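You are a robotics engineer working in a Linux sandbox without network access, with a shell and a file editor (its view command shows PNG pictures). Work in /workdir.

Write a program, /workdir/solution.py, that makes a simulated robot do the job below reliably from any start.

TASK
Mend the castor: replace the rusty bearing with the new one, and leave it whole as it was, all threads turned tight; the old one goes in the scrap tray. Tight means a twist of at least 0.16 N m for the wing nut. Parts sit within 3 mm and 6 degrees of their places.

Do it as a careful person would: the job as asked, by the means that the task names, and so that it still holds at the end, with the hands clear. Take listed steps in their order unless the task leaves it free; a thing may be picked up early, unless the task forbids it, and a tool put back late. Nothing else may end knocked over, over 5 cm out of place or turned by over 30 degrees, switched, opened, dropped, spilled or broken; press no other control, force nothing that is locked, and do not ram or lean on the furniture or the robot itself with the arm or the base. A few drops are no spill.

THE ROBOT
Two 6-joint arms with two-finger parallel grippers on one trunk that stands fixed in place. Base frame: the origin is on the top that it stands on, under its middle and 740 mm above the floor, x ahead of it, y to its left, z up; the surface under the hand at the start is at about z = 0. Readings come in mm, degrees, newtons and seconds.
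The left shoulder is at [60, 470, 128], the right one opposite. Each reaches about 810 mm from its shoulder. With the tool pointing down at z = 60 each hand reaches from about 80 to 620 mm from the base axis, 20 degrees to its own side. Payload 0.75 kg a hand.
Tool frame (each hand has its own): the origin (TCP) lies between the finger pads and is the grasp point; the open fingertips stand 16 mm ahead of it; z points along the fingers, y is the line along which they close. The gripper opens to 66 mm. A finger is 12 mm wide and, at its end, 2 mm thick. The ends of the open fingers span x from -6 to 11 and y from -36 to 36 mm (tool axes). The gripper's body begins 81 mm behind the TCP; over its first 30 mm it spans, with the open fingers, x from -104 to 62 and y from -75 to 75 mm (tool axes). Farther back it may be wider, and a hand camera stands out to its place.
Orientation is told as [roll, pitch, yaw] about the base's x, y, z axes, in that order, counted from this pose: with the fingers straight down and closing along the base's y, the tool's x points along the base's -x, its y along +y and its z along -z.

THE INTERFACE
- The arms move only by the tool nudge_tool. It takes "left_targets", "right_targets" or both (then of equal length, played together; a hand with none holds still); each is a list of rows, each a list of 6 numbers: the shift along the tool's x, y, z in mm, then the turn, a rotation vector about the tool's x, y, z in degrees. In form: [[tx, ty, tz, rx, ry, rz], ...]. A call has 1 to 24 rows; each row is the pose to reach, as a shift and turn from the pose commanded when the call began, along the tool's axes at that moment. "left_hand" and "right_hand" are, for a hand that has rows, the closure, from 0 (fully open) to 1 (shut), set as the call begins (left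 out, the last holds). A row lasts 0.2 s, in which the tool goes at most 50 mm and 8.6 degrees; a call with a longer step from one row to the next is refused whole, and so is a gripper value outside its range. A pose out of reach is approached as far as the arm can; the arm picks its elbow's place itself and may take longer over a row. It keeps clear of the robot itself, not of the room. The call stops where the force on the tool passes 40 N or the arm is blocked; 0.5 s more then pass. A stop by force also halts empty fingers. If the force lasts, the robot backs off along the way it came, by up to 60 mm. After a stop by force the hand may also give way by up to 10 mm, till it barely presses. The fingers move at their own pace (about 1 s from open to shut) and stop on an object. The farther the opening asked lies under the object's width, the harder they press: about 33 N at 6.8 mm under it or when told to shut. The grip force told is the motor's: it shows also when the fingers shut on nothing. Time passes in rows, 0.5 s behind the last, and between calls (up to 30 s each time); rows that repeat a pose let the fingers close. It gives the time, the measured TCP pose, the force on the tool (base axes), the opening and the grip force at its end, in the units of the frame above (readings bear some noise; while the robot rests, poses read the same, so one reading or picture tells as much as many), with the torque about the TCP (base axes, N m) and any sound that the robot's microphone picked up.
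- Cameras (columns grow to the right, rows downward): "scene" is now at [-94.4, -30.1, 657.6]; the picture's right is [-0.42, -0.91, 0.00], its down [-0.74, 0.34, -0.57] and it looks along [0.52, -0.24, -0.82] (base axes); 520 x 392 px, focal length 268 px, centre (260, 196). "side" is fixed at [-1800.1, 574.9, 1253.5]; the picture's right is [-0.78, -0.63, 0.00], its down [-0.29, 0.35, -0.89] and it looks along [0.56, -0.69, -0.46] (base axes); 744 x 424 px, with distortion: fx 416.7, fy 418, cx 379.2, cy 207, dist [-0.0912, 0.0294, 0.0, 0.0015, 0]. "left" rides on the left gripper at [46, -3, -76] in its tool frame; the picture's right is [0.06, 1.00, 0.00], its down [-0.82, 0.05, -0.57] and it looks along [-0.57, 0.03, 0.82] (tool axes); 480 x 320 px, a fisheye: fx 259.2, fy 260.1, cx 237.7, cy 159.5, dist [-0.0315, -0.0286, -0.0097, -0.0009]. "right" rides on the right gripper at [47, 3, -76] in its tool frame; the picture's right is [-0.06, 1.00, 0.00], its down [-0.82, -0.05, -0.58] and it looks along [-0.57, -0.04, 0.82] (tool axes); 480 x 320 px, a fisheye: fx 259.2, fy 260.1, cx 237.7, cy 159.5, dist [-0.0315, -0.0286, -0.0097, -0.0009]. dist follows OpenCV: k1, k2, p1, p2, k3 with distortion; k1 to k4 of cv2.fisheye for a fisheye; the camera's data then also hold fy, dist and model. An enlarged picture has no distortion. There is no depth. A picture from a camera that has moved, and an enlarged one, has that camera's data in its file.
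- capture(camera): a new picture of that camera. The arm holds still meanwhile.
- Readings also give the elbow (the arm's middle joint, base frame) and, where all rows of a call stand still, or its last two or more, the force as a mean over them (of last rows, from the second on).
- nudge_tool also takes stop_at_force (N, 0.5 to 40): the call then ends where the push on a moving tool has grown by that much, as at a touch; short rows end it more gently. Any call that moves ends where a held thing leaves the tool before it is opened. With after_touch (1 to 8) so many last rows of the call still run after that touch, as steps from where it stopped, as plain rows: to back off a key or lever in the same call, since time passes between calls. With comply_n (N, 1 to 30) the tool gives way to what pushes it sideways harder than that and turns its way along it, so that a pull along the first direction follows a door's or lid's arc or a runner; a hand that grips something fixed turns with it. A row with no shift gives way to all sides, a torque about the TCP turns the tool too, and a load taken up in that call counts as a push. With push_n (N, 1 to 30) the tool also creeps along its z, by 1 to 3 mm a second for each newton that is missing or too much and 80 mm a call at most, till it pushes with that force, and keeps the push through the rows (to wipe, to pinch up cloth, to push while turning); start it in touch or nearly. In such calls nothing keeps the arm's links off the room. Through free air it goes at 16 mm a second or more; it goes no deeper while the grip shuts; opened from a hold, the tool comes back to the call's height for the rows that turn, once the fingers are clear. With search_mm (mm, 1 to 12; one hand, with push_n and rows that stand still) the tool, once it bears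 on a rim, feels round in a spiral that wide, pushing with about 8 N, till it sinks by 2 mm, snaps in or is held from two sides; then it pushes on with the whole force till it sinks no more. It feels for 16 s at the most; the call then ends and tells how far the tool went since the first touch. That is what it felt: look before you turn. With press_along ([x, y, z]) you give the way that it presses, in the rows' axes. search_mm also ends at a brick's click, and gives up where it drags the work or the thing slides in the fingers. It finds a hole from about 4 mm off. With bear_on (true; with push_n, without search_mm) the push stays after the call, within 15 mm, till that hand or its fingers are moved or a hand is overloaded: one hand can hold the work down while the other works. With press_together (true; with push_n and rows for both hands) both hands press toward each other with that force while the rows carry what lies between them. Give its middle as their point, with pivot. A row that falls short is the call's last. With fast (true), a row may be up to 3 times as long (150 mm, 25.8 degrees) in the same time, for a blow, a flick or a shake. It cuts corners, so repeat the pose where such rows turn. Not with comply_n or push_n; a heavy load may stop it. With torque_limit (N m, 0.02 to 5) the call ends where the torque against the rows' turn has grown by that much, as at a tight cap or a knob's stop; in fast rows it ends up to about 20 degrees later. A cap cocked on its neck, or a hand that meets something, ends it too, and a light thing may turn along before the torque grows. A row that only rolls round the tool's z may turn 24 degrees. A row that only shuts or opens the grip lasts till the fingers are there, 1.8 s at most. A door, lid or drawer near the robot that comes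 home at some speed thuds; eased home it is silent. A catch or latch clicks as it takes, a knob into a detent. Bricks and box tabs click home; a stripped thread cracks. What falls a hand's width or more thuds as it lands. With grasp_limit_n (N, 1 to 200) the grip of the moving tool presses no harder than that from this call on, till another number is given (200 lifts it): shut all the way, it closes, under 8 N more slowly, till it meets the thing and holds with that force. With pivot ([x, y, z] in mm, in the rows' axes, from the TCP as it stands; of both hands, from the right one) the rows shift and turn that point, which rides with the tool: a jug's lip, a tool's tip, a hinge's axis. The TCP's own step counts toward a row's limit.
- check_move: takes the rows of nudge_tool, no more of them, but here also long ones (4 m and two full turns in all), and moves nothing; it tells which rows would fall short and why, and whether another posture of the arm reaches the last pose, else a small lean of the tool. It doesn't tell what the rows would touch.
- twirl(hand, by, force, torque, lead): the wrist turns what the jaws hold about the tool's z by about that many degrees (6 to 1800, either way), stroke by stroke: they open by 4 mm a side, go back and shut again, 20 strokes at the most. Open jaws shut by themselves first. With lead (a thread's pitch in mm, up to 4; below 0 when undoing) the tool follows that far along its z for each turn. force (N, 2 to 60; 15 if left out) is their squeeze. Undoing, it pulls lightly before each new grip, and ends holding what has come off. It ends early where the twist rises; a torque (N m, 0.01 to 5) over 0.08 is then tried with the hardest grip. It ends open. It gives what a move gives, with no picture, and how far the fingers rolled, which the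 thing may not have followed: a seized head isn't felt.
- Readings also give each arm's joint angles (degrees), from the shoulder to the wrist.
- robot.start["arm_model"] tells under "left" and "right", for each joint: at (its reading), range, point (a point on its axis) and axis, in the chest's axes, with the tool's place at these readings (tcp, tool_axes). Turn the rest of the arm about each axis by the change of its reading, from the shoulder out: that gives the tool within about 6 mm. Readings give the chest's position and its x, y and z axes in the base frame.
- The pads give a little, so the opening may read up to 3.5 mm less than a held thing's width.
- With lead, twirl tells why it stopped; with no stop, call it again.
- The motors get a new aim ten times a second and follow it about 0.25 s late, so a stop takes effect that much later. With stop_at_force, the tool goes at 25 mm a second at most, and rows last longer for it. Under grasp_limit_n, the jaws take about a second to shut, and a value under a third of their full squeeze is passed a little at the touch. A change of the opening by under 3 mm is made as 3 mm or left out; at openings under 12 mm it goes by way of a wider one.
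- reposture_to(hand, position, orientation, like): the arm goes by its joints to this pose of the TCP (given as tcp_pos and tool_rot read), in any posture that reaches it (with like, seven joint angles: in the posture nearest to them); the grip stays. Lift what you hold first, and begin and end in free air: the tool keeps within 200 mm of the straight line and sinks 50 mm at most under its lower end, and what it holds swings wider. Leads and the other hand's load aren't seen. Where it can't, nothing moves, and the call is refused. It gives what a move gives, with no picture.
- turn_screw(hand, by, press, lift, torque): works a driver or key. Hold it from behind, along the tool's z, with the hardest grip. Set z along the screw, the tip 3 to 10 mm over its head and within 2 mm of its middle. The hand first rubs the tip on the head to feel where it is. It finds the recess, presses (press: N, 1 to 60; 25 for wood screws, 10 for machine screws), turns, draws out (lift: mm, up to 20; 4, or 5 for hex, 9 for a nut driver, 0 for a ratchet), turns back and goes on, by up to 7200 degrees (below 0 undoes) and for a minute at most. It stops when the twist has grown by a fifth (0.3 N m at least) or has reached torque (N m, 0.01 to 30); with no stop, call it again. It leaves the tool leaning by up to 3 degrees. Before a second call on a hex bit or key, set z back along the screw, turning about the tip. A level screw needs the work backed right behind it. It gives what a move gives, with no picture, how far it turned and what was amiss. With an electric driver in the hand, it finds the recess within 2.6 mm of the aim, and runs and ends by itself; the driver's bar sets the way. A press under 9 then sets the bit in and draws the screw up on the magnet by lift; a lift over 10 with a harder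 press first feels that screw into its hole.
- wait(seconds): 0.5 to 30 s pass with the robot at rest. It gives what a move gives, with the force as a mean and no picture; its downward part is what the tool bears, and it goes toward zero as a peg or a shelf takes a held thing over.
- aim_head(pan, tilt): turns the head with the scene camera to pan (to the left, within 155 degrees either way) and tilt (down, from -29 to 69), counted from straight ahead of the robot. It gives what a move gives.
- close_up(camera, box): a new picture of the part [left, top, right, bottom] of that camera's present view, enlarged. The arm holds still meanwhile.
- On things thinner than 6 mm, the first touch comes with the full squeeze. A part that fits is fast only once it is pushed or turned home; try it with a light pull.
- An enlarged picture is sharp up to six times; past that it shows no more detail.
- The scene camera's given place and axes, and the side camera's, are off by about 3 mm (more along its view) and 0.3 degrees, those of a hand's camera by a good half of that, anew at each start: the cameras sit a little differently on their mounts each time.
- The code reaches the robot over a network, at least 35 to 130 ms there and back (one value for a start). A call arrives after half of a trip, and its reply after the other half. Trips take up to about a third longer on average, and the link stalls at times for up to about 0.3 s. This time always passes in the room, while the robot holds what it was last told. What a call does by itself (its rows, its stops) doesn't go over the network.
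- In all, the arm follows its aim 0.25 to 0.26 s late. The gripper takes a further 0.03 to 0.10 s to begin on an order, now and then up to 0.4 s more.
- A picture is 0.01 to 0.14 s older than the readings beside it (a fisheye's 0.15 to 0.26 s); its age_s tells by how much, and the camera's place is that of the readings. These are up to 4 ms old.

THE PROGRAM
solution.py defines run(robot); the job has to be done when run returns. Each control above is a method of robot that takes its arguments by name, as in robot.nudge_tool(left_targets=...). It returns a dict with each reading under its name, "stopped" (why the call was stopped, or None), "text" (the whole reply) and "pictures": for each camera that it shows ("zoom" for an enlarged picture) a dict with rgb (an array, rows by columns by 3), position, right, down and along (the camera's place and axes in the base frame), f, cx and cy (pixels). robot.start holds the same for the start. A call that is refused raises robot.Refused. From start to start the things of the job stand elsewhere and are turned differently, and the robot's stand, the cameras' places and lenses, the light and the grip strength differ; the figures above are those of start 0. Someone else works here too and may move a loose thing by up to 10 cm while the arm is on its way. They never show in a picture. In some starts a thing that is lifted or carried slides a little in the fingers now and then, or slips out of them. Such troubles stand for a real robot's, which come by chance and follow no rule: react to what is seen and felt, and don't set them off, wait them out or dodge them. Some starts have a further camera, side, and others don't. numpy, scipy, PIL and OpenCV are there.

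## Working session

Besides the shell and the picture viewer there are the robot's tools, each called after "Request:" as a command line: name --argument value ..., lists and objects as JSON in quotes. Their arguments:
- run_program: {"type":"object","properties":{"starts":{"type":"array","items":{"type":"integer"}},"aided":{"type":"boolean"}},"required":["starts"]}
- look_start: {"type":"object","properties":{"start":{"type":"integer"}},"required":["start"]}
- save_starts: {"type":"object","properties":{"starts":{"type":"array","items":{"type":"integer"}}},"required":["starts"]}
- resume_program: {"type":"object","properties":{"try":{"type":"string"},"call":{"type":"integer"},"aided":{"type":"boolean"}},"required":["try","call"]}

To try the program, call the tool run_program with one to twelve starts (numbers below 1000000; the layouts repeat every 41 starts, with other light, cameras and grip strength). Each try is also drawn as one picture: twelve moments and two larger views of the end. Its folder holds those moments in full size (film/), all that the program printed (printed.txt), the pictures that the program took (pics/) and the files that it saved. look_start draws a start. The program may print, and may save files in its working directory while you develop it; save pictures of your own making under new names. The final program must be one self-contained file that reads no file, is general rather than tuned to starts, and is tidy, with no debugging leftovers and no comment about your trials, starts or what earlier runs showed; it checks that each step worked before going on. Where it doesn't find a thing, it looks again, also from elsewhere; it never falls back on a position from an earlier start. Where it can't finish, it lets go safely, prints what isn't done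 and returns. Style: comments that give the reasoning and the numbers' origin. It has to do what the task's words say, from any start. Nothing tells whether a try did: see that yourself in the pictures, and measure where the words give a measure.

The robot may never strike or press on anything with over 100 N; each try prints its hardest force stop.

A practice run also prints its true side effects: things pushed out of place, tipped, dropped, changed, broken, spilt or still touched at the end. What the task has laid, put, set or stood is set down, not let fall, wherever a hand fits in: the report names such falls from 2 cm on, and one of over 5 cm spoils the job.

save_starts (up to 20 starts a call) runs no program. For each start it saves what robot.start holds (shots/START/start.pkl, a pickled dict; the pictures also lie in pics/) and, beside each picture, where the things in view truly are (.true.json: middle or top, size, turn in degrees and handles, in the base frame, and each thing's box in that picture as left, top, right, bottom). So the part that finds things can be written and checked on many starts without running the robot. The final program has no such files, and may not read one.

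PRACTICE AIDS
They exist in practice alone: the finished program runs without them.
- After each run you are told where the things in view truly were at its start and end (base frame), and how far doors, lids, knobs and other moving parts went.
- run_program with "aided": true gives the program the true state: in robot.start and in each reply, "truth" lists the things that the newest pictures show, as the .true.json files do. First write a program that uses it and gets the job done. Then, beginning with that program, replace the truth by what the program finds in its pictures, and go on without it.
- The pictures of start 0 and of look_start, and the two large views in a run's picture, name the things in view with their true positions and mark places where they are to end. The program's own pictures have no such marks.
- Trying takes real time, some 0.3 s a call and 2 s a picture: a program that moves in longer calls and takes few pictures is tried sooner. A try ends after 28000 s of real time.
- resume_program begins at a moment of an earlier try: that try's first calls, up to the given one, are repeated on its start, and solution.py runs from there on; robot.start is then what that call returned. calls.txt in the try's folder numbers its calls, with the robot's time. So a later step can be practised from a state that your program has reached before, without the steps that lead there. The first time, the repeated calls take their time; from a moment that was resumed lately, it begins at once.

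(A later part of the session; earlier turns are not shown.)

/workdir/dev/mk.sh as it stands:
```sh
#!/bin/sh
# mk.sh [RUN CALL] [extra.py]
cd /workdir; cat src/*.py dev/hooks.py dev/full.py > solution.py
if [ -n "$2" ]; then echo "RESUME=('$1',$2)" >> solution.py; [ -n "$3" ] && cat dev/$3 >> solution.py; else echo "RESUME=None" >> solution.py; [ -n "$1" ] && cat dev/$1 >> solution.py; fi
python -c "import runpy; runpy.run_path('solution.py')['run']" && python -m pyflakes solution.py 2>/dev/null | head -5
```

```bash
cd /workdir; cat src/b_parts.py src/d_room.py
```

```text
# ---------------------------------------------------------------------------------------------
# The hand, the castor and its parts. Sizes are the gripper's data, or read off the pictures.
# ---------------------------------------------------------------------------------------------

TIP = np.array([3.7, 0.0, 15.0])  # the middle between the fingertips, in the tool frame
OPEN = 66.0


class Fingers:
    """The two V-shaped fingers at some opening, in the tool frame."""

    def __init__(self, gap):
        self.half = gap / 2

    @staticmethod
    def section(back):
        """So far behind the tips: half the width, and the inner and outer face beyond the gap."""
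        return 5.5 + 0.38 * back, 0.1 * back - 0.7, 2 + 0.42 * back

    def holds(self, points):
        back, out = TIP[2] + 0.5 - points[..., 2], abs(points[..., 1]) - self.half
        width, inner, outer = self.section(back)
        return (back > 0) & (back < 70) & (abs(points[..., 0] - TIP[0]) < width) & (out > inner) & (out < outer)

    def edges(self, _eye):
        """The three edges of each tip that the hand's camera sees against the background."""
        lines = ((-1.2, -0.2, [9.9, 0, 0]), (-1.2, -0.2, [-11.3, 3.1, -30]), (8.7, 1.3, [3.4, 8.5, -18]))
        points, tangents = zip(*((([x, self.half + y, TIP[2]] + np.multiply(way, t)) * side, unit(way) * side)
                                 for x, y, way in lines for t in np.linspace(0.08, 0.92, 12)
                                 for side in ([1, 1, 1], [1, -1, 1])))
        return np.array(points), np.array(tangents), np.ones(len(points))

    def hull(self):
        return np.array([[TIP[0] + x * width, side * (self.half + y), TIP[2] - back, 0]
                         for back in (0, 4, 9, 16, 25, 36, 50, 65, 80)
                         for width, *faces in [self.section(back)]
                         for x, y, side in itertools.product((-1, 0, 1), faces, (-1, 1))])


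# Balls (x, y, z, radius) that outline the gripper: its rail, the bracket, the camera, the motor.
BODY = np.array([*itertools.product((-30, 0, 30), np.linspace(-75, 75, 9), (-81, -111), [0]),
                 *itertools.product((-104, -80, -55), (-25, 0, 25), (-100, -145), [0]),
                 (50, 0, -80, 18), (50, 0, -110, 18), (0, 0, -150, 40), (0, 0, -200, 40)])

# Hues as View.colour gives them. Dark plastic has the hue of steel, at a third of its brightness.
HUES = {"mat": (0, 0), "blue": (0, 0.45), "orange": (0.85, -0.55), "red": (1.3, 0), "gold": (0.42, -0.6),
        "rust": (0.72, -0.12), "grey": (0.2, 0.12)}


def hue_is(colour, name):
    """Whether that is the nearest of the known hues."""
    nearest = norm(colour[..., None, :2] - np.array(list(HUES.values())), axis=-1).argmin(-1)
    return nearest == list(HUES).index(name)


def ring(outer, height, bore=7.1, mouth=7.5):
    return Turned([(bore, 0), (outer, 0), (outer, height), (mouth, height)])


class Part:
    """A loose part; heights count from its foot.

    seat: the foot's height on the castor; width: between the fingers; hold: the height of the
    fingertips on it, above any wider part below; squeeze: the grip, gentle on rubber and plastic;
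    rests: the tilts about its x at which it can lie still, and look otherwise than upright.
    """

    def __init__(self, name, solids, hue, seat, width, hold, squeeze=200, rests=(90,)):
        self.name, self.solids, self.shape, self.hue = name, solids, Shape(solids), hue
        self.seat, self.width, self.hold, self.squeeze, self.rests = seat, width, hold, squeeze, rests
        outlines = np.vstack([solid.outline for solid in solids])
        self.radius, self.height = outlines.max(0)
        self.middle = UP * self.height / 2
        self.waist = UP * outlines[outlines[:, 0] == self.radius, 1].mean()
        self.corners = np.vstack([solid.corners() for solid in solids])
        # The nut's hub is gripped on the tool's axis, so that the wrist can roll about it.
        self.winged = len(solids) > 1
        self.pinch = TIP * [not self.winged, 1, 1]

    def span(self, axes):
        """The fingers' gap on it. One that has tipped over is gripped where it is widest."""
        return 2 * self.radius if tipped(axes) else self.width


OLD = Part("rusty bearing", [ring(26, 9)], "rust", seat=128, width=52, hold=2.5)
NEW = Part("new bearing", [ring(26, 9)], "gold", seat=128, width=52, hold=2.5)
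RACE = Part("top race", [ring(28, 7.8)], "grey", seat=137, width=56, hold=1.5)
COVER = Part("dust cover", [Turned([(7, 0), (29, 0), (29, 6.9), (27.5, 8), (14, 12), (7.5, 11.8)])],
             "grey", seat=145, width=58, hold=2.0, squeeze=32, rests=(90, 180))
SLEEVE = Part("steel sleeve", [ring(11, 30)], "grey", seat=157, width=22, hold=14.0)
BUMPER = Part("red bumper", [Turned([(12.5, 0), (25.5, 0), (27.3, 0.5), (28.5, 1.8), (29, 3.5), (29, 18.5),
                                     (28.5, 20.2), (27.3, 21.5), (25.5, 22), (16, 22), (12.2, 19.8)])],
              "red", seat=157, width=58, hold=8.0, squeeze=15)
WASHER = Part("thick washer", [ring(18, 6, mouth=7.1)], "grey", seat=187, width=35, hold=0.0)
NUT = Part("wing nut", [Turned([(6.5, 0), (11.7, 0), (10, 14.5), (6.5, 14.5)]),
                        Wings([(11, 3), (20.5, 7.3), (22, 9), (25.3, 21.3), (23.3, 24), (17, 24), (10, 14.5)], 4.6)],
           "grey", seat=193.8, width=22, hold=6.0, squeeze=20, rests=(90, 132, 180))
KEPT = [RACE, COVER, SLEEVE, BUMPER, WASHER, NUT]  # in the order of the leaflet, from the bearing up

STEM_TOP = 212.3
THREAD_END = 204.2  # the nut's foot, where it leaves the thread
PITCH = 1.75  # M12
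STEM = Turned([(0, 120), (24.5, 120), (24.3, 128), (5.95, 128), (5.95, 209.6), (4.9, STEM_TOP), (0, STEM_TOP)])
# The castor's frame has its origin on the table under the stem, and its x toward the wheel.
PLATE = Box((-54, -53, 0), (114, 53, 9))
FRAME = [Box((0, -34, 0), (68, 34, 35)), Box((-16, -17, 0), (84, 17, 110)),  # chocks, wheel
         Box((-26, -26, 0), (26, 26, 121)), Box((20, -31, 0), (52, 31, 100))]  # the fork's head, its legs
TRAY = Box((-55, -65, 0), (55, 65, 28), Box((-52, -62, 4), (52, 62, 28)))


# ---------------------------------------------------------------------------------------------
# What is known of the table
# ---------------------------------------------------------------------------------------------

class Column:
    """An obstacle that stands on the table: a rectangle grown by a radius, up to some height."""

    def __init__(self, p, top, radius=0.0, half=(0, 0), R=LEVEL):
        self.p, self.top, self.radius, self.half, self.R = p * FLAT, top, radius, np.array(half), R

    @classmethod
    def of(cls, box, p, R):
        return cls(p + R @ (box.low + box.high) / 2, box.high[2], 0, (box.high - box.low)[:2] / 2, R)

    def distance(self, points):
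        out = abs((points - self.p) @ self.R[:, :2]) - self.half
        beside = norm(np.maximum(out, 0), axis=-1) + np.minimum(out.max(-1), 0) - self.radius
        above = points[..., 2] - self.top
        return np.hypot(np.maximum(beside, 0), np.maximum(above, 0)) + np.minimum(np.maximum(beside, above), 0)

    def rim(self, margin):
        corners = np.array(list(itertools.product((-1, 1), repeat=2))) * self.half @ self.R[:, :2].T
        return (self.p + corners[:, None] + circle(self.radius + margin)).reshape(-1, 3)


class Chart:
    """A picture redrawn as a plan of the level z, between two corners."""

    def __init__(self, view, low, high, z=4.0, cell=2.5):
        self.view, self.low, self.z, self.cell = view, np.array(low[:2], float), z, cell
        x, y = np.meshgrid(np.arange(low[0], high[0], cell), np.arange(low[1], high[1], cell))
        self.points = np.dstack([x, y, np.full(x.shape, z)])
        self.seen, self.colour = view.shows(self.points), view.colour(self.points)
        # The mat's hue varies by 0.04, and steel, which is the most like it, is 0.2 away.
        self.mat = self.seen & (norm(self.colour[..., :2], axis=-1) < 0.11)

    def covered_by(self, columns, margin=5):
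        """The cells on which these columns appear from the camera."""
        mask, eye = np.zeros(self.seen.shape, np.uint8), self.view.p
        for column in columns:
            rim, top = column.rim(margin), min(column.top + margin, eye[2] - 10)
            outline = np.vstack([rim, eye + (rim - eye) * (eye[2] - self.z) / (eye[2] - top)])
            cells = np.round((outline[:, :2] - self.low) / self.cell).astype(np.int32)
            cv2.fillConvexPoly(mask, cv2.convexHull(cells), 1)
        return mask > 0

    def patches(self, mask, least):
        """The connected pieces of a mask that cover so many mm^2, the largest first."""
        labels = ndimage.label(ndimage.binary_opening(mask & self.seen))[0]
        areas = np.bincount(labels.ravel())[1:] * self.cell ** 2
        return [labels == i + 1 for i in np.argsort(-areas) if areas[i] >= least]

    def rectangle(self, patch):
        """The middle of the smallest rectangle round a patch, and the direction of its long side."""
        middle, sides, angle = cv2.minAreaRect(self.points[patch][:, :2].astype(np.float32))
        return np.r_[middle, 0], angle + 90 * (sides[1] > sides[0])

    def distances(self, mask):
        """A function that tells how far points are from the mask, seen from above."""
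        table = ndimage.distance_transform_edt(~mask) * self.cell
        return lambda points: ndimage.map_coordinates(
            table, ((points[:, :2] - self.low) / self.cell).T[::-1], order=1, mode="nearest")

    def spots(self, part, ignored):
        """Places where something of this part's size and hue lies on a plain ground, the best first."""
        known = self.seen & ~ignored
        like = ~self.mat & hue_is(self.colour, part.hue)
        if part.hue == "grey":
            # Steel that mirrors the mat is still darker or brighter than the mat round it.
            brightness = self.colour[..., 2]
            like |= self.mat & (abs(brightness - ndimage.median_filter(brightness, int(45 / self.cell))) > 0.12)
        like &= known
        size = min(part.radius, 22) / self.cell
        inner, outer = (cv2.getStructuringElement(cv2.MORPH_ELLIPSE, (2 * int(r) + 1,) * 2).astype(np.float32)
                        for r in (size + 1, part.radius / self.cell + 16 / self.cell))
        near, around = (cv2.filter2D(like.astype(np.float32), -1, disc / disc.sum()) for disc in (inner, outer))
        score = ndimage.gaussian_filter(near - around, 4 / self.cell)
        peaks = (score == ndimage.maximum_filter(score, int(30 / self.cell))) & (score > 0.1)
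        return self.points[peaks][np.argsort(-score[peaks])]


class Room:
    """Where things are, and how near a hand comes to them."""
    LOW, HIGH = (-20, -500), (620, 500)  # the part of the table that the hands reach
    TALL = 275  # large things that aren't ours may be as high as the leaflet
    # The mast of the head: its foot, with the 10 mm that the robot keeps off it, its neck, and the pole, which leans back.
    MAST = [Column(0 * UP, 55, 63), Column(0 * UP, 112, 38), Column(-60 * LEVEL[0], 600, 22, (50, 0))]

    def __init__(self):
        self.castor, self.axes = None, None  # the castor's frame
        self.tray = None  # its pose
        self.stack = {part: part.seat * UP for part in [OLD] + KEPT}  # their feet, from the castor's origin
        self.wings = 0.0  # the direction of the nut's wings, while it is on the stem
        self.lying = {}  # parts and their poses
        self.to_bulk, self.to_clutter = None, None  # distances to large strange things, and to all but bare mat

    def stem_shape(self, without=None):
        """The stem with the rings on it. The nut isn't round, and is dealt with by itself."""
        return Shape([STEM], [(solid, at) for part, at in self.stack.items() if part not in (NUT, without)
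                              for solid in part.solids])

    def castor_columns(self):
        return ([Column.of(box, self.castor, self.axes) for box in FRAME]
                + [Column(self.castor, 128, 25), Column(self.castor, STEM_TOP, 8)]
                + [Column(self.castor, at[2] + part.height, part.radius + 1) for part, at in self.stack.items()])

    def grounds(self):
        """The outlines of the plate and the tray, on which a part could come to lie."""
        return [Column.of(PLATE, self.castor, self.axes)] + ([Column.of(TRAY, *self.tray)] if self.tray else [])

    def tray_walls(self):
        (p, R), (x, y, top) = self.tray, TRAY.high
        return [Column(p + R @ [a * (x - 2), b * (y - 2), 0], top, 2, (abs(b) * x, abs(a) * y), R)
                for a, b in ((1, 0), (-1, 0), (0, 1), (0, -1))]

    def columns(self, without=None, plate=True):
        return (self.castor_columns() + [Column.of(PLATE, self.castor, self.axes)] * plate
                + (self.tray_walls() if self.tray else [])
                + [self.column_of(part) for part in self.lying if part is not without])

    def column_of(self, part):
        p, R = self.lying[part]
        middle, hull = p + R @ part.middle, p + part.corners @ R.T
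        return Column(middle, hull[:, 2].max(), norm((hull - middle) * FLAT, axis=1).max())

    def taken(self, place):
        """Whether a known part lies there; the race and the cover could pass for each other."""
        return any(norm((p + R @ part.middle - place) * FLAT) < 0.8 * part.radius for part, (p, R) in self.lying.items())

    def in_tray(self, place):
        return bool(self.tray) and TRAY.hollow.holds((place * FLAT - self.tray[0]) @ self.tray[1] + 9 * UP)

    def floor(self, place):
        if self.in_tray(place):
            return TRAY.hollow.low[2]
        return PLATE.high[2] * PLATE.holds((place * FLAT - self.castor) @ self.axes + UP)

    def resting(self, part, place, axes):
        """Where a part's foot is, when it lies in this attitude with its middle over a place."""
        p = (place - axes @ part.middle) * FLAT
        corners = p + part.corners @ axes.T
        lowest = corners[:, 2].min()
        return p + (self.floor(corners[corners[:, 2] < lowest + 1].mean(0)) - lowest) * UP

    def clearance(self, p, R, gap, columns, load=()):
        """The least room round a hand in this pose, less a margin that grows away from its fingertips."""
        balls = np.vstack([BODY, Fingers(gap).hull(), np.c_[np.reshape(load, (-1, 3)), np.zeros(len(load))]])
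        points = p + balls[:, :3] @ R.T
        room = np.min([column.distance(points) for column in columns + self.MAST], 0)
        room = np.minimum(room, np.hypot(self.to_bulk(points), np.maximum(points[:, 2] - self.TALL, 0)))
        room[:len(BODY)] = np.minimum(room, points[:, 2])[:len(BODY)]
        # The hand's attitude is sure to some 3 degrees: a twentieth of the lever.
        return (room - balls[:, 3] - 0.05 * norm(balls[:, :3] - TIP, axis=1)).min()

    def arm_clearance(self, arm, q, gap, columns):
        """The same for these joint angles, with the forearm and whatever the hand holds."""
        p, R, joints, _ = arm.chain.links(q)
        load = arm.grasp[0] + arm.part.corners @ arm.grasp[1].T if arm.part else ()
        forearm = np.linspace(joints[2], joints[4], 10)
        return min(self.clearance(p + arm.shift, arm.skew @ R, gap, columns, load),
                   min(column.distance(forearm).min() for column in columns) - 45)
```

```bash
cd /workdir; cat src/e_find.py; cat dev/hooks.py dev/full.py
```

```text
# ---------------------------------------------------------------------------------------------
# Getting about, and finding things
# ---------------------------------------------------------------------------------------------

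class Scout:
    """Moves the hands from place to place, and keeps the Room up to date."""
    LEAN = 15  # lets the hands reach over the stem, and still grips a flat ring low on both sides
    GATE = 242  # the height at which fingertips and held parts pass over the stem

    def __init__(self, robot):
        self.link, self.room = Link(robot), Room()
        self.arms = [Arm(self.link, side) for side in ("left", "right")]
        self.fitter = None  # the arm that works on the castor

    def home_pose(self, arm):
        """Over the arm's own side of the table, where it hides none of the work from the head."""
        place = np.array([240, 0.8 * arm.chain.shoulder[1], 320])
        return place, tool_axes(arm.heading(place), self.LEAN)

    def go_home(self, arm):
        p, R = self.home_pose(arm)
        if norm(arm.pose()[0] - p) > 40:
            self.travel(arm, p, R)

    def travel(self, arm, p, R):
        """Go to a pose by the shortest of some simple routes that keeps clear of everything."""
        arm.recall(p, R)
        start, goal = arm.joints(), arm.joints_for(p, R, slack=2)
        if goal is None:
            raise Mishap("a pose is out of reach")
        if self.room.to_bulk is None:
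            return arm.swing(goal, rest=2)  # nothing is known yet, but the hands begin above everything
        stops, exits = [start, goal], []
        for ways_out in (self.ways_out(arm, start), self.ways_out(arm, goal)):
            first = len(stops)
            stops += ways_out
            own = range(first, len(stops))
            exits.append([()] + [(i,) for i in own] + [(i, j) for i in own for j in own[-1:] if i != j])
        places = [arm.chain.forward(q)[0] for q in stops]
        routes = [(0, *out, *back[::-1], 1) for out, back in itertools.product(*exits)]
        routes.sort(key=lambda route: sum(norm(places[i] - places[j]) + 60 for i, j in zip(route, route[1:])))
        columns, legs = self.room.columns(), {}

        def room_at(q):
            return min(self.room.arm_clearance(arm, q, arm.gap(), columns), arm.chain.forward(q)[0][2] - 35)

        def spare(i, j):
            """The soft arm strays by some 15 mm on its way, but less near the ends of it."""
            if (i, j) not in legs:
                count = int(max(norm(places[i] - places[j]) / 14, abs(stops[i] - stops[j]).max() / 6)) + 2
                legs[i, j] = min(room_at(q) - min(16, *(room - 2 + 0.1 * norm(arm.chain.forward(q)[0] - place)
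                                                        for room, place in ends))
                                 for q in np.linspace(stops[i], stops[j], count))
            return legs[i, j]

        ends = [(room_at(start), places[0]), (room_at(goal), places[1])]
        for allowance, route in itertools.product((0, 8), routes):
            if all(spare(i, j) >= -allowance for i, j in zip(route, route[1:])):
                for i in route[1:]:
                    arm.swing(stops[i], rest=2 * (i == 1))
                return None
        raise Mishap("there is no clear way")

    def ways_out(self, arm, q):
        """Joint angles above and behind a pose; the last are high up and drawn in toward the shoulder."""
        p, R, _ = arm.chain.forward(q)
        p, R = p + arm.shift, arm.skew @ R
        back = -unit(R[:, 0] * -FLAT)
        poses = [(p + rise * UP + behind * back, R) for rise, behind in ((70, 0), (10, 90), (70, 90), (210, 0), (150, 90))
                 if p[2] + rise < 330]
        out = (p - arm.chain.shoulder) * FLAT
        high = arm.chain.shoulder * FLAT + unit(out) * np.clip(norm(out) - 100, 250, 430) + 300 * UP
        poses.append((high, tool_axes(arm.heading(p), self.LEAN)))
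        return [q for pose in poses if (q := arm.joints_for(*pose)) is not None]

    def close_up(self, view, place, radius):
        """An enlarged picture of what that view showed round a place."""
        middle, half = view.project(place), radius * view.f[0] / norm(place - view.p) * 1.15
        box = np.r_[np.maximum(middle - half, 0), np.minimum(middle + half, view.size)]
        for arm in self.arms:
            if arm.side == view.camera:
                return arm.look(box)
        return self.link.picture(view.camera, box)

    def head_views(self):
        """Pictures of the table with the arms out of the way: straight ahead, then to either side."""
        for arm in self.arms:
            self.go_home(arm)
        for pan in (0, -30, 30):
            self.link("aim_head", pan=pan, tilt=58)
            view = self.link.picture("scene")
            self.link.learn_hue(view, Chart(view, (60, -350), (480, 350), cell=10).points)
            yield view

    def hand_views(self):
        """Pictures from the hands: round the castor, which hides things from the head, then farther off."""
        room = self.room
        away = bearing_of(room.castor)
        places = [room.castor + 110 * toward(away + angle) for angle in (0, 60, -60, 180)]
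        for place in places + [np.array([x, y, 0]) for x in (380, 160) for y in (-250, 0, 250)]:
            for arm, turn in itertools.product(sorted(self.arms, key=lambda a: norm(a.chain.shoulder - place)), (1, 0)):
                # Along the head's line of sight, the castor would be in the way once more.
                heading = arm.heading(place) + turn * 45 * np.sign(arm.heading(place))
                p, R = place - 150 * toward(heading) + 230 * UP, tool_axes(heading, self.LEAN)
                q = arm.joints_for(p, R)
                if q is not None and room.arm_clearance(arm, q, OPEN, room.columns()) > 25 and not arm.part:
                    self.use(arm)
                    self.travel(arm, p, R)
                    view = arm.look(None)
                    fit = find_pose(view, Shape([PLATE], room.stem_shape().solids), room.castor, room.axes, 6, [1.5, 1.5, 1],
                                    80 * UP)
                    if fit.quality > Fit.FAIR:
                        arm.correct(view, fit, room.castor, keep=False)  # from so far off, it is only rough
                    yield view
                    break

    def use(self, arm):
        """Make room for this arm, and have its camera ready."""
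        for other in self.arms:
            if other is not arm:
                self.go_home(other)
        for turn in (0, -25, 25):
            if arm.mount is None:
                p, R = self.home_pose(arm)
                self.travel(arm, p, rot(z=turn) @ R)
                arm.open()
                arm.calibrate()
        if arm.mount is None:
            raise Impasse(f"the {arm.side} hand's camera doesn't show its fingers")

    def find_castor(self, view):
        """The red bumper high over a blue plate; the leaflet's drawings of them are too small to pass."""
        room = self.room
        low, high = (Chart(view, room.LOW, room.HIGH, z) for z in (9, BUMPER.seat + 14))
        for plate in low.patches(hue_is(low.colour, "blue"), 5000):
            middle, along = low.rectangle(plate)
            for red in high.patches(hue_is(high.colour, "red") & (norm((high.points - middle) * FLAT, axis=2) < 90), 1200):
                place = high.points[red].mean(0) * FLAT
                axes = rot(z=along + 180 * (toward(along) @ (middle - place) < 0))
                fit = find_pose(self.close_up(view, place + 100 * UP, 150), Shape([PLATE], room.stem_shape().solids),
                                place, axes, [8, 5, 2], [0.3, 0.3, 4])
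                if fit.quality > Fit.FAIR:
                    room.castor, room.axes = fit.p * FLAT, levelled(fit.R)
                    return True
        return False

    def find_tray(self, view):
        chart = Chart(view, self.room.LOW, self.room.HIGH, z=20)
        for patch in chart.patches(hue_is(chart.colour, "orange"), 4000):
            middle, along = chart.rectangle(patch)
            fit = find_pose(self.close_up(view, middle, 110), Shape([TRAY]), middle, rot(z=along - 90), [5, 5, 0], [0, 0, 5])
            if fit.quality > Fit.FAIR:
                self.room.tray = fit.p * FLAT, fit.R
                return True
        return False

    def map_table(self, view):
        """Note where the mat is bare, what else stands on it, and which parts are no longer where they lay."""
        room = self.room
        chart = Chart(view, np.subtract(room.LOW, 60), np.add(room.HIGH, 60))
        for part, (p, _) in list(room.lying.items()):
            spot = norm((chart.points - p) * FLAT, axis=2) < part.radius + 10
            # Steel may mirror the mat's hue, but it isn't so evenly bright.
            if chart.mat[spot].mean() > 0.95 and chart.colour[spot][:, 2].std() < 0.04:
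                del room.lying[part]
        clutter = ndimage.binary_opening(~chart.mat)
        strange = clutter & ~chart.covered_by(room.MAST[:1] + room.columns() + room.grounds(), 12)
        room.to_clutter = chart.distances(clutter)
        room.to_bulk = chart.distances(np.any([~chart.seen, *chart.patches(strange, 4500)], 0))

    def identify(self, view, part, spot):
        """If the part is what the view shows round that point: its Fit, and which way of it is up."""
        room, found = self.room, []
        guesses = [(rot(x=tilt), 2) for tilt in (0, *part.rests)]  # attitudes, and how unsure they are
        if part.winged:
            guesses += [(rot(x=90) @ rot(z=spin), 6) for spin in (-16, 16)]  # rolled till a wing touches
        elif len({room.floor(spot + aside) for aside in circle(part.radius)}) > 1:
            guesses.append((rot(x=18), 6))  # leaning on the plate or the tray
        for attitude, unsure in guesses:
            yaws = range(0, 360, 30) if abs(attitude[2, 2]) < 0.99 else range(0, 180, 45) if part.winged else (0,)
            fits = [Fit(view, part.shape, self.sighted(view, part, spot, axes), axes, [6, 6, 3],
                        [unsure, unsure, 15 * (len(yaws) > 1)], part.middle)
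                    for axes in (rot(z=yaw) @ attitude for yaw in yaws)]
            rough = max(fits, key=lambda fit: fit.quality)
            fit = Fit(view, part.shape, rough.p, rough.R, 2, [0.75 * unsure, 0.75 * unsure, 5], part.middle)
            # Among so many guesses, chance does better: the odd attitudes need a clearer case.
            if fit.quality > Fit.FAIR + 0.06 * tipped(attitude) and self.looks_like(view, part, fit):
                found.append((fit.quality - 0.02 * tipped(attitude) - 0.03 * (unsure > 2), fit,
                              fit.R[2] if unsure > 2 else attitude[2]))
                if fit.quality > 0.8 and 180 not in part.rests:
                    break
        return max(found, key=lambda entry: entry[0])[1:] if found else None

    def sighted(self, view, part, point, axes):
        """Where a part lies whose middle is seen toward this point: from afar, its distance is unsure."""
        height = (self.room.resting(part, point, axes) + axes @ part.middle)[2]
        return self.room.resting(part, view.on_plane(view.project(point), height), axes)

    @staticmethod
    def looks_like(view, part, fit):
        """Several rings have much the same outline: tell them apart by their colour."""
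        radius, top = part.solids[0].outline.max(0)
        # The end that faces down would mirror the mat.
        points = fit.p + (circle(0.85 * radius, 36) + (0.9 if fit.R[2, 2] > -0.3 else 0.1) * top * UP) @ fit.R.T
        points = points[view.shows(points)]
        return len(points) > 5 and hue_is(view.colour(points), part.hue).mean() > 0.3

    def search_view(self, view, part):
        room = self.room
        chart = Chart(view, room.LOW, room.HIGH, part.height / 2 + 2)
        # Seen at a grazing angle, nothing can be told apart.
        grazing = norm((chart.points - view.p) * FLAT, axis=2) > 1.6 * view.p[2]
        known = chart.covered_by(room.columns(plate=False), 3) | chart.covered_by(room.MAST[:1], -10)
        spots = [spot for spot in chart.spots(part, grazing | known) if not room.taken(spot)]
        # A part that lies against something large is mapped as one with it, but makes only its fringe.
        room_by = [room.to_bulk(spot + circle(35)) for spot in spots]
        for spot in ([spot for spot, free in zip(spots, room_by) if free.min() > 0][:4]
                     + [spot for spot, free in zip(spots, room_by) if free.min() == 0 < np.median(free)][:4]):
            zoom = self.close_up(view, spot, 60)
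            if found := self.identify(zoom, part, spot):
                fit, axes = found[0], levelled(found[0].R, found[1])
                place = self.sighted(zoom, part, fit.p + fit.R @ part.middle, axes)
                if not room.taken(place + axes @ part.middle):
                    room.lying[part] = place, axes
                    return True
        return False

    def loose_parts(self):
        """The parts whose place isn't known."""
        known = [*self.room.stack, *self.room.lying, *(arm.part for arm in self.arms)]
        return [part for part in [NEW, OLD] + KEPT if part not in known]

    def take_stock(self):
        """Look the table over, and search for whatever is missing."""
        room = self.room
        room.tray = None
        for overview in self.head_views():
            if room.castor is None and not self.find_castor(overview):
                continue
            self.find_tray(overview)
            self.map_table(overview)
            for part in self.loose_parts():
                self.search_view(overview, part)
            if room.tray:
                break
        if room.castor is None:
            raise Impasse("the castor is nowhere to be seen")
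        self.fitter = min(self.arms, key=lambda arm: norm(arm.chain.shoulder - room.castor))
        if self.loose_parts() or not room.tray:
            self.meet_castor()
            for view in self.hand_views():
                if (room.tray or self.find_tray(view)) and all([self.search_view(view, p) for p in self.loose_parts()]):
                    break
        self.map_table(overview)  # what has been found is strange no longer

    def meet_castor(self):
        """The fitter's first look at the castor, from so far off that its unknown error does no harm."""
        arm, room = self.fitter, self.room
        heading = arm.heading(room.castor)
        for behind, turn in ((75, 0), (100, 0), (75, 20)):
            if arm.errors:
                return
            self.use(arm)
            self.travel(arm, room.castor - behind * toward(heading + turn) + 255 * UP, tool_axes(heading + turn, self.LEAN))
            view = arm.look()
            middle = (BUMPER.seat + BUMPER.height / 2) * UP
            chart = Chart(view, room.castor - 70, room.castor + 70, middle[2], cell=1.5)
            for red in chart.patches(hue_is(chart.colour, "red"), 1200)[:1]:
                rough = Fit(view, room.stem_shape(), chart.points[red].mean(0) * FLAT, LEVEL, [4, 4, 6], [3, 3, 0], middle)
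                fit = find_pose(view, room.stem_shape(), rough.p, rough.R, 2, [2, 2, 0], middle)
                if fit.quality > Fit.FAIR:
                    arm.correct(view, fit, room.castor)
        if not arm.errors:
            raise Impasse("the hand's camera doesn't find the castor")



import pickle,time,traceback,sys,glob,os
np.set_printoptions(precision=1,suppress=True,linewidth=170)
LOG=[]; TRUTH={}; NCALL=[0]; NOTES=[]
def note(*a): NOTES.append('[%d] '%NCALL[0]+' '.join(('%.2f'%x if isinstance(x,float) else str(x)) for x in a))
def callers(k=2,n=3):
    f=sys._getframe(k); o=[]
    while f and len(o)<n:
        if f.f_code.co_name[0] not in '<_' and f.f_code.co_name not in('look','picture','close_up','nudge','drive','play','find_pose','fit_on_stem'): o.append(f.f_code.co_name)
        f=f.f_back
    return '<'.join(o)
_call=Link.__call__
def _c(s,control,**k):
    o=_call(s,control,**k); NCALL[0]+=1
    for t in o.get('truth',[]): TRUTH[t['name']]=t
    if o.get('stopped'): note('STOP',o['stopped'])
    for l in o.get('text','').split('\n'):
        if 'sound' in l.lower() or 'hear' in l.lower(): note('SOUND',l[:150])
    return o
Link.__call__=_c
_nudge=Arm.nudge
def _n(s,rows,gap=None,**k):
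    try: return _nudge(s,rows,gap,**k)
    finally: note('   ',s.side[0],callers(2,2),len(rows),'tip',s.tip(),'F',s.reading('contact_force').round(0),'Tz',float(s.reading('ft_torque')[2]),'gap',s.gap(),'j7 %.0f'%s.reading('joint angles')[6],k.get('push_n',''))
Arm.nudge=_n
_pic=Link.picture
def _p(s,camera,box=None):
    v=_pic(s,camera,box)
    v.rec=dict(n=NCALL[0],camera=camera,rgb=cv2.imencode('.jpg',v.rgb,[1,96])[1],f=v.f,c=v.c,dist=v.dist,p0=v.p.copy(),R0=v.R.copy(),fits=[],tag=callers(2,2),hue=v.mat_hue,truth={k:dict(t) for k,t in TRUTH.items()},st={a:b for a,b in s.state.items() if a not in('arm_model','text','pictures','truth')})
    v.rec['i']=len(LOG); LOG.append(v.rec); return v
Link.picture=_p
_fit=Fit.__init__
FIRST=range(find_pose.__code__.co_firstlineno,find_pose.__code__.co_firstlineno+3)
def _f(s,view,shape,p,R,play,turn,pivot=(0,0,0)):
    _fit(s,view,shape,p,R,play,turn,pivot)
    part=[q for q in [OLD,NEW]+KEPT if q.shape is shape]; name=part[0].name if part else type(shape.solids[0][0] if hasattr(shape,'solids') else shape).__name__
    t=TRUTH.get(name)
    if not(s.quality<.5 and (callers(2,1)=='identify' or sys._getframe(1).f_lineno not in FIRST)): note('  fit',view.rec['i'] if hasattr(view,'rec') else '',callers(2,2),name,'q',float(s.quality),'moved',s.moved,'p',s.p,'tilt %.1f'%tilt_of(s.R[:,2]),*(('yaw %.0f'%bearing_of(s.R[:,0]),) if name in('wing nut','Box') else ()),*(('TRUE',t['centre'],t['foot_top_z'][0],t['yaw'],t['tilt']) if t else ()))
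    if hasattr(view,'rec'):
        view.rec.update(p=view.p.copy(),R=view.R.copy())
        view.rec['fits'].append(dict(name=name,p=s.p,R=s.R,p0=np.array(p,float),R0=R,vp=view.p.copy(),vR=view.R.copy(),quality=s.quality,moved=s.moved,pixels=getattr(s,'pixels',None),borne_out=getattr(s,'borne_out',None)))
Fit.__init__=_f
_cor=Arm.correct
def _k(s,view,fit,place,*a,**k): _cor(s,view,fit,place,*a,**k); note('  shift',s.side[0],s.shift,rotvec(s.skew))
Arm.correct=_k
_like=Scout.looks_like
def _l(view,part,fit):
    o=_like(view,part,fit); top=part.solids[0].outline[:,1].max(); P=fit.p+(circle(0.85*part.solids[0].outline[:,0].max(),36)+0.9*top*UP)@fit.R.T; P=P[view.shows(P)]
    if len(P): c=np.median(view.colour(P),0); note('  colour',view.camera,part.name,o,*map(float,c),'share',float(hue_is(view.colour(P),part.hue).mean()))
    return o
Scout.looks_like=staticmethod(_l)
def tag(t): LOG[-1]['tag']=t
def save():
    pickle.dump(LOG,open('log.pkl','wb')); open('notes.txt','w').write('\n'.join(NOTES)+'\n')
import io
class Pk(pickle.Pickler):
    def persistent_id(s,o): return ('part',o.name) if isinstance(o,Part) else ('robot',) if o is ROBOT[0] else None
class Upk(pickle.Unpickler):
    def persistent_load(s,i): return ROBOT[0] if i[0]=='robot' else [p for p in [OLD,NEW]+KEPT if p.name==i[1]][0]
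ROBOT=[None]; CK={}
def state_of(J):
    A=lambda a:{k:v for k,v in vars(a).items() if k not in('link','chain')}
    d=dict(arms=[A(a) for a in J.arms],room={k:v for k,v in vars(J.room).items() if not k.startswith('to_')},maps=MAPS[-2:],hues=J.link.mat_hues,state={k:v for k,v in J.link.state.items() if k not in('pictures',)},
           job={k:v for k,v in vars(J).items() if k not in('link','room','arms','fitter')},fitter=J.fitter and J.fitter.side,truth=TRUTH)
    b=io.BytesIO(); Pk(b).dump(d); return b.getvalue()
MAPS=[]
_dist=Chart.distances
def _d(s,mask): MAPS.append((s.low,s.cell,np.packbits(mask),mask.shape)); return _dist(s,mask)
Chart.distances=_d
def restore(robot,run,n):
    d=Upk(io.BytesIO(pickle.load(open(glob.glob('/workdir/runs/%s*/ck.pkl'%run)[0],'rb'))[n])).load()
    import types
    st={**d['state'],**robot.start}; st['arm_model']=d['state']['arm_model']; J=Job(types.SimpleNamespace(start={**st,**{k:d['state'][k] for k in('chest position','chest axes')}})); J.link.robot=robot; J.link.mat_hues=d['hues']
    for a,x in zip(J.arms,d['arms']): vars(a).update(x)
    vars(J.room).update(d['room']); vars(J).update(d['job']); J.fitter=d['fitter'] and [a for a in J.arms if a.side==d['fitter']][0]; TRUTH.update(d['truth'])
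    J.room.to_clutter,J.room.to_bulk=[Chart.distances(types.SimpleNamespace(low=l,cell=c),np.unpackbits(m)[:sh[0]*sh[1]].reshape(sh)>0) for l,c,m,sh in d['maps']]
    NCALL[0]=n; return J
_adv=Job.advance
def _a(J,part,goal):
    CK[NCALL[0]]=state_of(J); where='held' if J.holder(part) else 'stem' if part in J.room.stack else 'lying' if part in J.room.lying else 'lost'
    note('== STEP',part.name,where,'->',goal,'t %.0f'%J.link.state['clock'],'cpu %.0f'%time.process_time()); return _adv(J,part,goal)
Job.advance=_a
_mi=Mishap.__init__
def _m(s,*a): _mi(s,*a); note('!! MISHAP',*a,callers(2,4))
Mishap.__init__=_m
def run(robot):
    ROBOT[0]=robot; t0=time.time(); J=None
    for t in robot.start.get('truth',[]): TRUTH[t['name']]=t
    try:
        J=restore(robot,*RESUME) if RESUME else Job(robot)
        main(J)
    except Exception: traceback.print_exc(file=sys.stdout,limit=-4)
    if J: print('left',[(p.name,g) for p,g in J.steps[:1]],'calls',NCALL[0],'pics',len(LOG),'real %.0f'%(time.time()-t0),'cpu %.0f'%time.process_time())
    save(); pickle.dump(CK,open('ck.pkl','wb'))
def main(J): J.carry_out()
```

```bash
cd /workdir; for s in 221 223 227; do echo == $s; grep -E "STEP|MISHAP" runs/073_start$s/notes.txt | awk 'NR>8' | cut -c1-130 | head -24; done; dev/mk.sh 073_start221 322
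```

```text
== 221
[207] == STEP dust cover stem -> aside t 312 cpu 13
[223] == STEP dust cover held -> aside t 334 cpu 14
[233] == STEP top race stem -> aside t 349 cpu 14
[248] == STEP top race held -> aside t 372 cpu 14
[258] == STEP rusty bearing stem -> in the scrap tray t 388 cpu 15
[281] == STEP rusty bearing held -> in the scrap tray t 431 cpu 15
[292] == STEP rusty bearing lying -> in the scrap tray t 451 cpu 16
[308] == STEP rusty bearing held -> in the scrap tray t 479 cpu 16
[318] == STEP new bearing lying -> on the castor t 497 cpu 17
[322] !! MISHAP the new bearing has moved spot_lying<pick_up<advance<persist
[322] == STEP new bearing lying -> on the castor t 508 cpu 17
[324] !! MISHAP the new bearing has moved spot_lying<pick_up<advance<persist
[324] == STEP new bearing lying -> on the castor t 511 cpu 19
[324] !! MISHAP no hand can get at the new bearing pick_up<advance<persist<work
[324] == STEP new bearing lost -> on the castor t 511 cpu 20
[359] !! MISHAP the new bearing isn't on the stem gauge<find_again<advance<persist
[360] == STEP new bearing lost -> on the castor t 602 cpu 27
[392] !! MISHAP the new bearing isn't on the stem gauge<find_again<advance<persist
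[393] == STEP new bearing lost -> on the castor t 681 cpu 33
[425] !! MISHAP the new bearing isn't on the stem gauge<find_again<advance<persist
[426] == STEP new bearing lost -> on the castor t 761 cpu 40
[458] !! MISHAP the new bearing isn't on the stem gauge<find_again<advance<persist
[459] == STEP new bearing lost -> on the castor t 840 cpu 45
[491] !! MISHAP the new bearing isn't on the stem gauge<find_again<advance<persist
== 223
[205] == STEP dust cover stem -> aside t 311 cpu 17
[219] == STEP dust cover held -> aside t 331 cpu 18
[228] == STEP top race stem -> aside t 346 cpu 18
[242] == STEP top race held -> aside t 366 cpu 19
[251] == STEP rusty bearing stem -> in the scrap tray t 381 cpu 19
[274] == STEP rusty bearing held -> in the scrap tray t 422 cpu 20
[285] == STEP rusty bearing lying -> in the scrap tray t 443 cpu 20
[292] !! MISHAP the rusty bearing has moved spot_lying<pick_up<advance<persist
[292] == STEP rusty bearing lying -> in the scrap tray t 458 cpu 22
[292] !! MISHAP no hand can get at the rusty bearing pick_up<advance<persist<work
[292] == STEP rusty bearing lost -> in the scrap tray t 458 cpu 23
[324] !! MISHAP the rusty bearing isn't on the stem gauge<find_again<advance<persist
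[325] == STEP rusty bearing lost -> in the scrap tray t 540 cpu 33
[355] !! MISHAP the rusty bearing isn't on the stem gauge<find_again<advance<persist
[356] == STEP rusty bearing lost -> in the scrap tray t 612 cpu 40
[387] !! MISHAP the rusty bearing isn't on the stem gauge<find_again<advance<persist
[388] == STEP rusty bearing lost -> in the scrap tray t 684 cpu 49
[419] !! MISHAP the rusty bearing isn't on the stem gauge<find_again<advance<persist
[420] == STEP rusty bearing lost -> in the scrap tray t 757 cpu 57
[451] !! MISHAP the rusty bearing isn't on the stem gauge<find_again<advance<persist
[452] == STEP rusty bearing lost -> in the scrap tray t 829 cpu 65
== 227
[236] == STEP dust cover stem -> aside t 362 cpu 15
[250] == STEP dust cover held -> aside t 383 cpu 16
[259] == STEP top race stem -> aside t 397 cpu 16
[274] == STEP top race held -> aside t 419 cpu 17
[283] == STEP rusty bearing stem -> in the scrap tray t 433 cpu 17
[307] == STEP rusty bearing held -> in the scrap tray t 480 cpu 17
[317] == STEP rusty bearing lying -> in the scrap tray t 500 cpu 18
[334] == STEP rusty bearing held -> in the scrap tray t 529 cpu 18
[342] == STEP new bearing lying -> on the castor t 542 cpu 18
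[354] == STEP new bearing held -> on the castor t 565 cpu 19
[381] !! MISHAP the new bearing isn't on the stem gauge<let_go<put_on<advance
[383] == STEP new bearing lost -> on the castor t 621 cpu 24
[384] !! MISHAP the castor doesn't look as it should sight<gauge<find_again<advance
[384] !! MISHAP the new bearing isn't on the stem gauge<find_again<advance<persist
[385] == STEP new bearing lost -> on the castor t 628 cpu 27
[414] !! MISHAP the castor doesn't look as it should sight<gauge<find_again<advance
[414] !! MISHAP the new bearing isn't on the stem gauge<find_again<advance<persist
[415] == STEP new bearing lost -> on the castor t 704 cpu 37
[443] !! MISHAP the castor doesn't look as it should sight<gauge<find_again<advance
[443] !! MISHAP the new bearing isn't on the stem gauge<find_again<advance<persist
[444] == STEP new bearing lost -> on the castor t 778 cpu 45
[472] !! MISHAP the castor doesn't look as it should sight<gauge<find_again<advance
[472] !! MISHAP the new bearing isn't on the stem gauge<find_again<advance<persist
[473] == STEP new bearing lost -> on the castor t 854 cpu 56
```

```bash
cd /workdir; dev/mk.sh 073_start221 324 x_one.py; cat dev/x_one.py
```

```text
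def main(J):
    J.steps=J.steps[:1]; J.work()
```

Request:
resume_program --try "073_start221" --call 324 --aided true

```text
start 221: the program ran to its end; ended at 632 s after 64 calls; force stops 0; side effects: none; picture: runs/075_start221/film.png
truly, at the start (base frame, mm): new bearing middle [178.0, -24.0, 5.0], turned -37.0 degrees; top race middle [300.0, 70.0, 141.0], turned -90.0 degrees; dust cover middle [300.0, 70.0, 151.0], turned -90.0 degrees; steel sleeve middle [300.0, 70.0, 172.0], turned -90.0 degrees; red bumper middle [300.0, 70.0, 168.0], turned -90.0 degrees; thick washer middle [300.0, 70.0, 190.0], turned -90.0 degrees; wing nut middle [300.0, 70.0, 206.0], turned -90.0 degrees; rusty bearing middle [300.0, 70.0, 133.0], turned -90.0 degrees; castor scrap top [177.0, -197.0, 4.0], turned 62.0 degrees; letter o tile middle [270.0, 515.0, 29.0], turned -90.0 degrees; figure nine tile middle [270.0, 585.0, 29.0], turned -90.0 degrees; rupee tile middle [185.0, 515.0, 29.0], turned -90.0 degrees; figure one tile middle [355.0, 585.0, 29.0], turned -90.0 degrees; letter y tile middle [185.0, 585.0, 29.0], turned -90.0 degrees; tile stand middle [270.0, 585.0, 8.0], turned -90.0 degrees; valve ball middle [360.0, -650.0, 44.0], turned -90.0 degrees
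truly, at the end (base frame, mm): new bearing middle [300.0, 69.0, 133.0], turned 71.0 degrees; top race middle [453.0, 317.0, 4.0], turned -52.0 degrees; dust cover middle [208.0, 180.0, 6.0], turned -94.0 degrees; steel sleeve middle [376.0, 289.0, 15.0], turned -61.0 degrees; red bumper middle [437.0, 212.0, 11.0], turned -66.0 degrees; thick washer middle [162.0, 107.0, 3.0], turned -107.0 degrees; wing nut middle [331.0, 200.0, 12.0], turned 150.0 degrees; rusty bearing middle [181.0, -197.0, 9.0], turned 78.0 degrees; castor scrap top [177.0, -197.0, 4.0], turned 62.0 degrees; scrap tray middle [177.0, -197.0, 14.0], turned 62.0 degrees; leaflet middle [470.0, -234.0, 133.0], turned -98.0 degrees; valve ball middle [360.0, -650.0, 44.0], turned -90.0 degrees; green pump head middle [227.0, -660.0, 14.0], turned -90.0 degrees
left [] calls 388 pics 12 real 92 cpu 3
```

```bash
cd /workdir; grep -E "STEP|MISHAP" runs/075_start221/notes.txt | cut -c1-130; dev/mk.sh 073_start223 292 x_one.py
```

```text
[324] == STEP new bearing lost -> on the castor t 511 cpu 0
[331] == STEP new bearing lying -> on the castor t 521 cpu 1
[344] == STEP new bearing held -> on the castor t 544 cpu 2
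[367] == STEP new bearing stem -> on the castor t 594 cpu 2
```

Request:
resume_program --try "073_start223" --call 292 --aided true

```text
start 223: the program ran to its end; ended at 499 s after 25 calls; force stops 0; side effects: none; picture: runs/076_start223/film.png
truly, at the start (base frame, mm): new bearing middle [223.0, 47.0, 5.0], turned -89.0 degrees; top race middle [350.0, 70.0, 141.0], turned -90.0 degrees; dust cover middle [350.0, 70.0, 151.0], turned -90.0 degrees; steel sleeve middle [350.0, 70.0, 172.0], turned -90.0 degrees; red bumper middle [350.0, 70.0, 168.0], turned -90.0 degrees; thick washer middle [350.0, 70.0, 190.0], turned -90.0 degrees; wing nut middle [350.0, 70.0, 206.0], turned -90.0 degrees; rusty bearing middle [350.0, 70.0, 133.0], turned -90.0 degrees; castor scrap top [247.0, -207.0, 4.0], turned -46.0 degrees; letter o tile middle [320.0, 515.0, 29.0], turned -90.0 degrees; rupee tile middle [235.0, 515.0, 29.0], turned -90.0 degrees; figure nine tile middle [320.0, 585.0, 29.0], turned -90.0 degrees; letter y tile middle [235.0, 585.0, 29.0], turned -90.0 degrees; figure one tile middle [405.0, 585.0, 29.0], turned -90.0 degrees; tile stand middle [320.0, 585.0, 8.0], turned -90.0 degrees; letter i tile middle [320.0, 655.0, 29.0], turned -90.0 degrees
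truly, at the end (base frame, mm): new bearing middle [223.0, 47.0, 5.0], turned -89.0 degrees; top race middle [465.0, 341.0, 4.0], turned -53.0 degrees; dust cover middle [361.0, 310.0, 6.0], turned -44.0 degrees; steel sleeve middle [119.0, 133.0, 15.0], turned -101.0 degrees; red bumper middle [453.0, 238.0, 11.0], turned -67.0 degrees; thick washer middle [239.0, 178.0, 3.0], turned -94.0 degrees; wing nut middle [349.0, 205.0, 12.0], turned 141.0 degrees; rusty bearing middle [247.0, -209.0, 9.0], turned 70.0 degrees; castor scrap top [247.0, -207.0, 4.0], turned -46.0 degrees; scrap tray middle [247.0, -207.0, 14.0], turned -46.0 degrees; leaflet middle [568.0, -199.0, 133.0], turned -89.0 degrees; rupee tile middle [235.0, 515.0, 29.0], turned -90.0 degrees; letter o tile middle [320.0, 515.0, 29.0], turned -90.0 degrees; letter y tile middle [235.0, 585.0, 29.0], turned -90.0 degrees; figure nine tile middle [320.0, 585.0, 29.0], turned -90.0 degrees; tile stand middle [320.0, 585.0, 8.0], turned -90.0 degrees
left [] calls 317 pics 7 real 37 cpu 2
```

```bash
cd /workdir; grep -E "STEP|MISHAP" runs/076_start223/notes.txt | cut -c1-130; dev/mk.sh 073_start227 354 x_one.py
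```

```text
[292] == STEP rusty bearing lost -> in the scrap tray t 458 cpu 1
[297] == STEP rusty bearing lying -> in the scrap tray t 465 cpu 1
[309] == STEP rusty bearing held -> in the scrap tray t 484 cpu 1
```

Request:
resume_program --try "073_start227" --call 354 --aided true

```text
start 227: the program ran to its end; ended at 701 s after 68 calls; force stops 0; side effects: none; picture: runs/077_start227/film.png
truly, at the start (base frame, mm): new bearing middle [251.0, -108.0, 5.0], turned -120.0 degrees; top race middle [350.0, 70.0, 141.0], turned -90.0 degrees; dust cover middle [350.0, 70.0, 151.0], turned -90.0 degrees; steel sleeve middle [350.0, 70.0, 172.0], turned -90.0 degrees; red bumper middle [350.0, 70.0, 168.0], turned -90.0 degrees; thick washer middle [350.0, 70.0, 190.0], turned -90.0 degrees; wing nut middle [350.0, 70.0, 206.0], turned -90.0 degrees; rusty bearing middle [350.0, 70.0, 133.0], turned -90.0 degrees; castor scrap top [330.0, -230.0, 4.0], turned -90.0 degrees; letter o tile middle [320.0, 515.0, 29.0], turned -90.0 degrees; rupee tile middle [235.0, 515.0, 29.0], turned -90.0 degrees; figure nine tile middle [320.0, 585.0, 29.0], turned -90.0 degrees; letter y tile middle [235.0, 585.0, 29.0], turned -90.0 degrees; figure one tile middle [405.0, 585.0, 29.0], turned -90.0 degrees; tile stand middle [320.0, 585.0, 8.0], turned -90.0 degrees; scrap tray middle [330.0, -230.0, 14.0], turned -90.0 degrees
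truly, at the end (base frame, mm): new bearing middle [350.0, 69.0, 133.0], turned -101.0 degrees; top race middle [380.0, 295.0, 4.0], turned -68.0 degrees; dust cover middle [131.0, 120.0, 6.0], turned -90.0 degrees; steel sleeve middle [440.0, 234.0, 15.0], turned -57.0 degrees; red bumper middle [240.0, 166.0, 11.0], turned -98.0 degrees; thick washer middle [206.0, 63.0, 3.0], turned -108.0 degrees; wing nut middle [349.0, 203.0, 12.0], turned 136.0 degrees; rusty bearing middle [326.0, -233.0, 9.0], turned 121.0 degrees; castor scrap top [330.0, -230.0, 4.0], turned -90.0 degrees; scrap tray middle [330.0, -230.0, 14.0], turned -90.0 degrees; leaflet middle [558.0, -277.0, 133.0], turned -90.0 degrees; green pump head middle [277.0, -660.0, 14.0], turned -90.0 degrees; valve ball middle [410.0, -650.0, 44.0], turned -90.0 degrees
Putting the new bearing on the castor: the new bearing can't be lined up
left [] calls 422 pics 11 real 156 cpu 4
```

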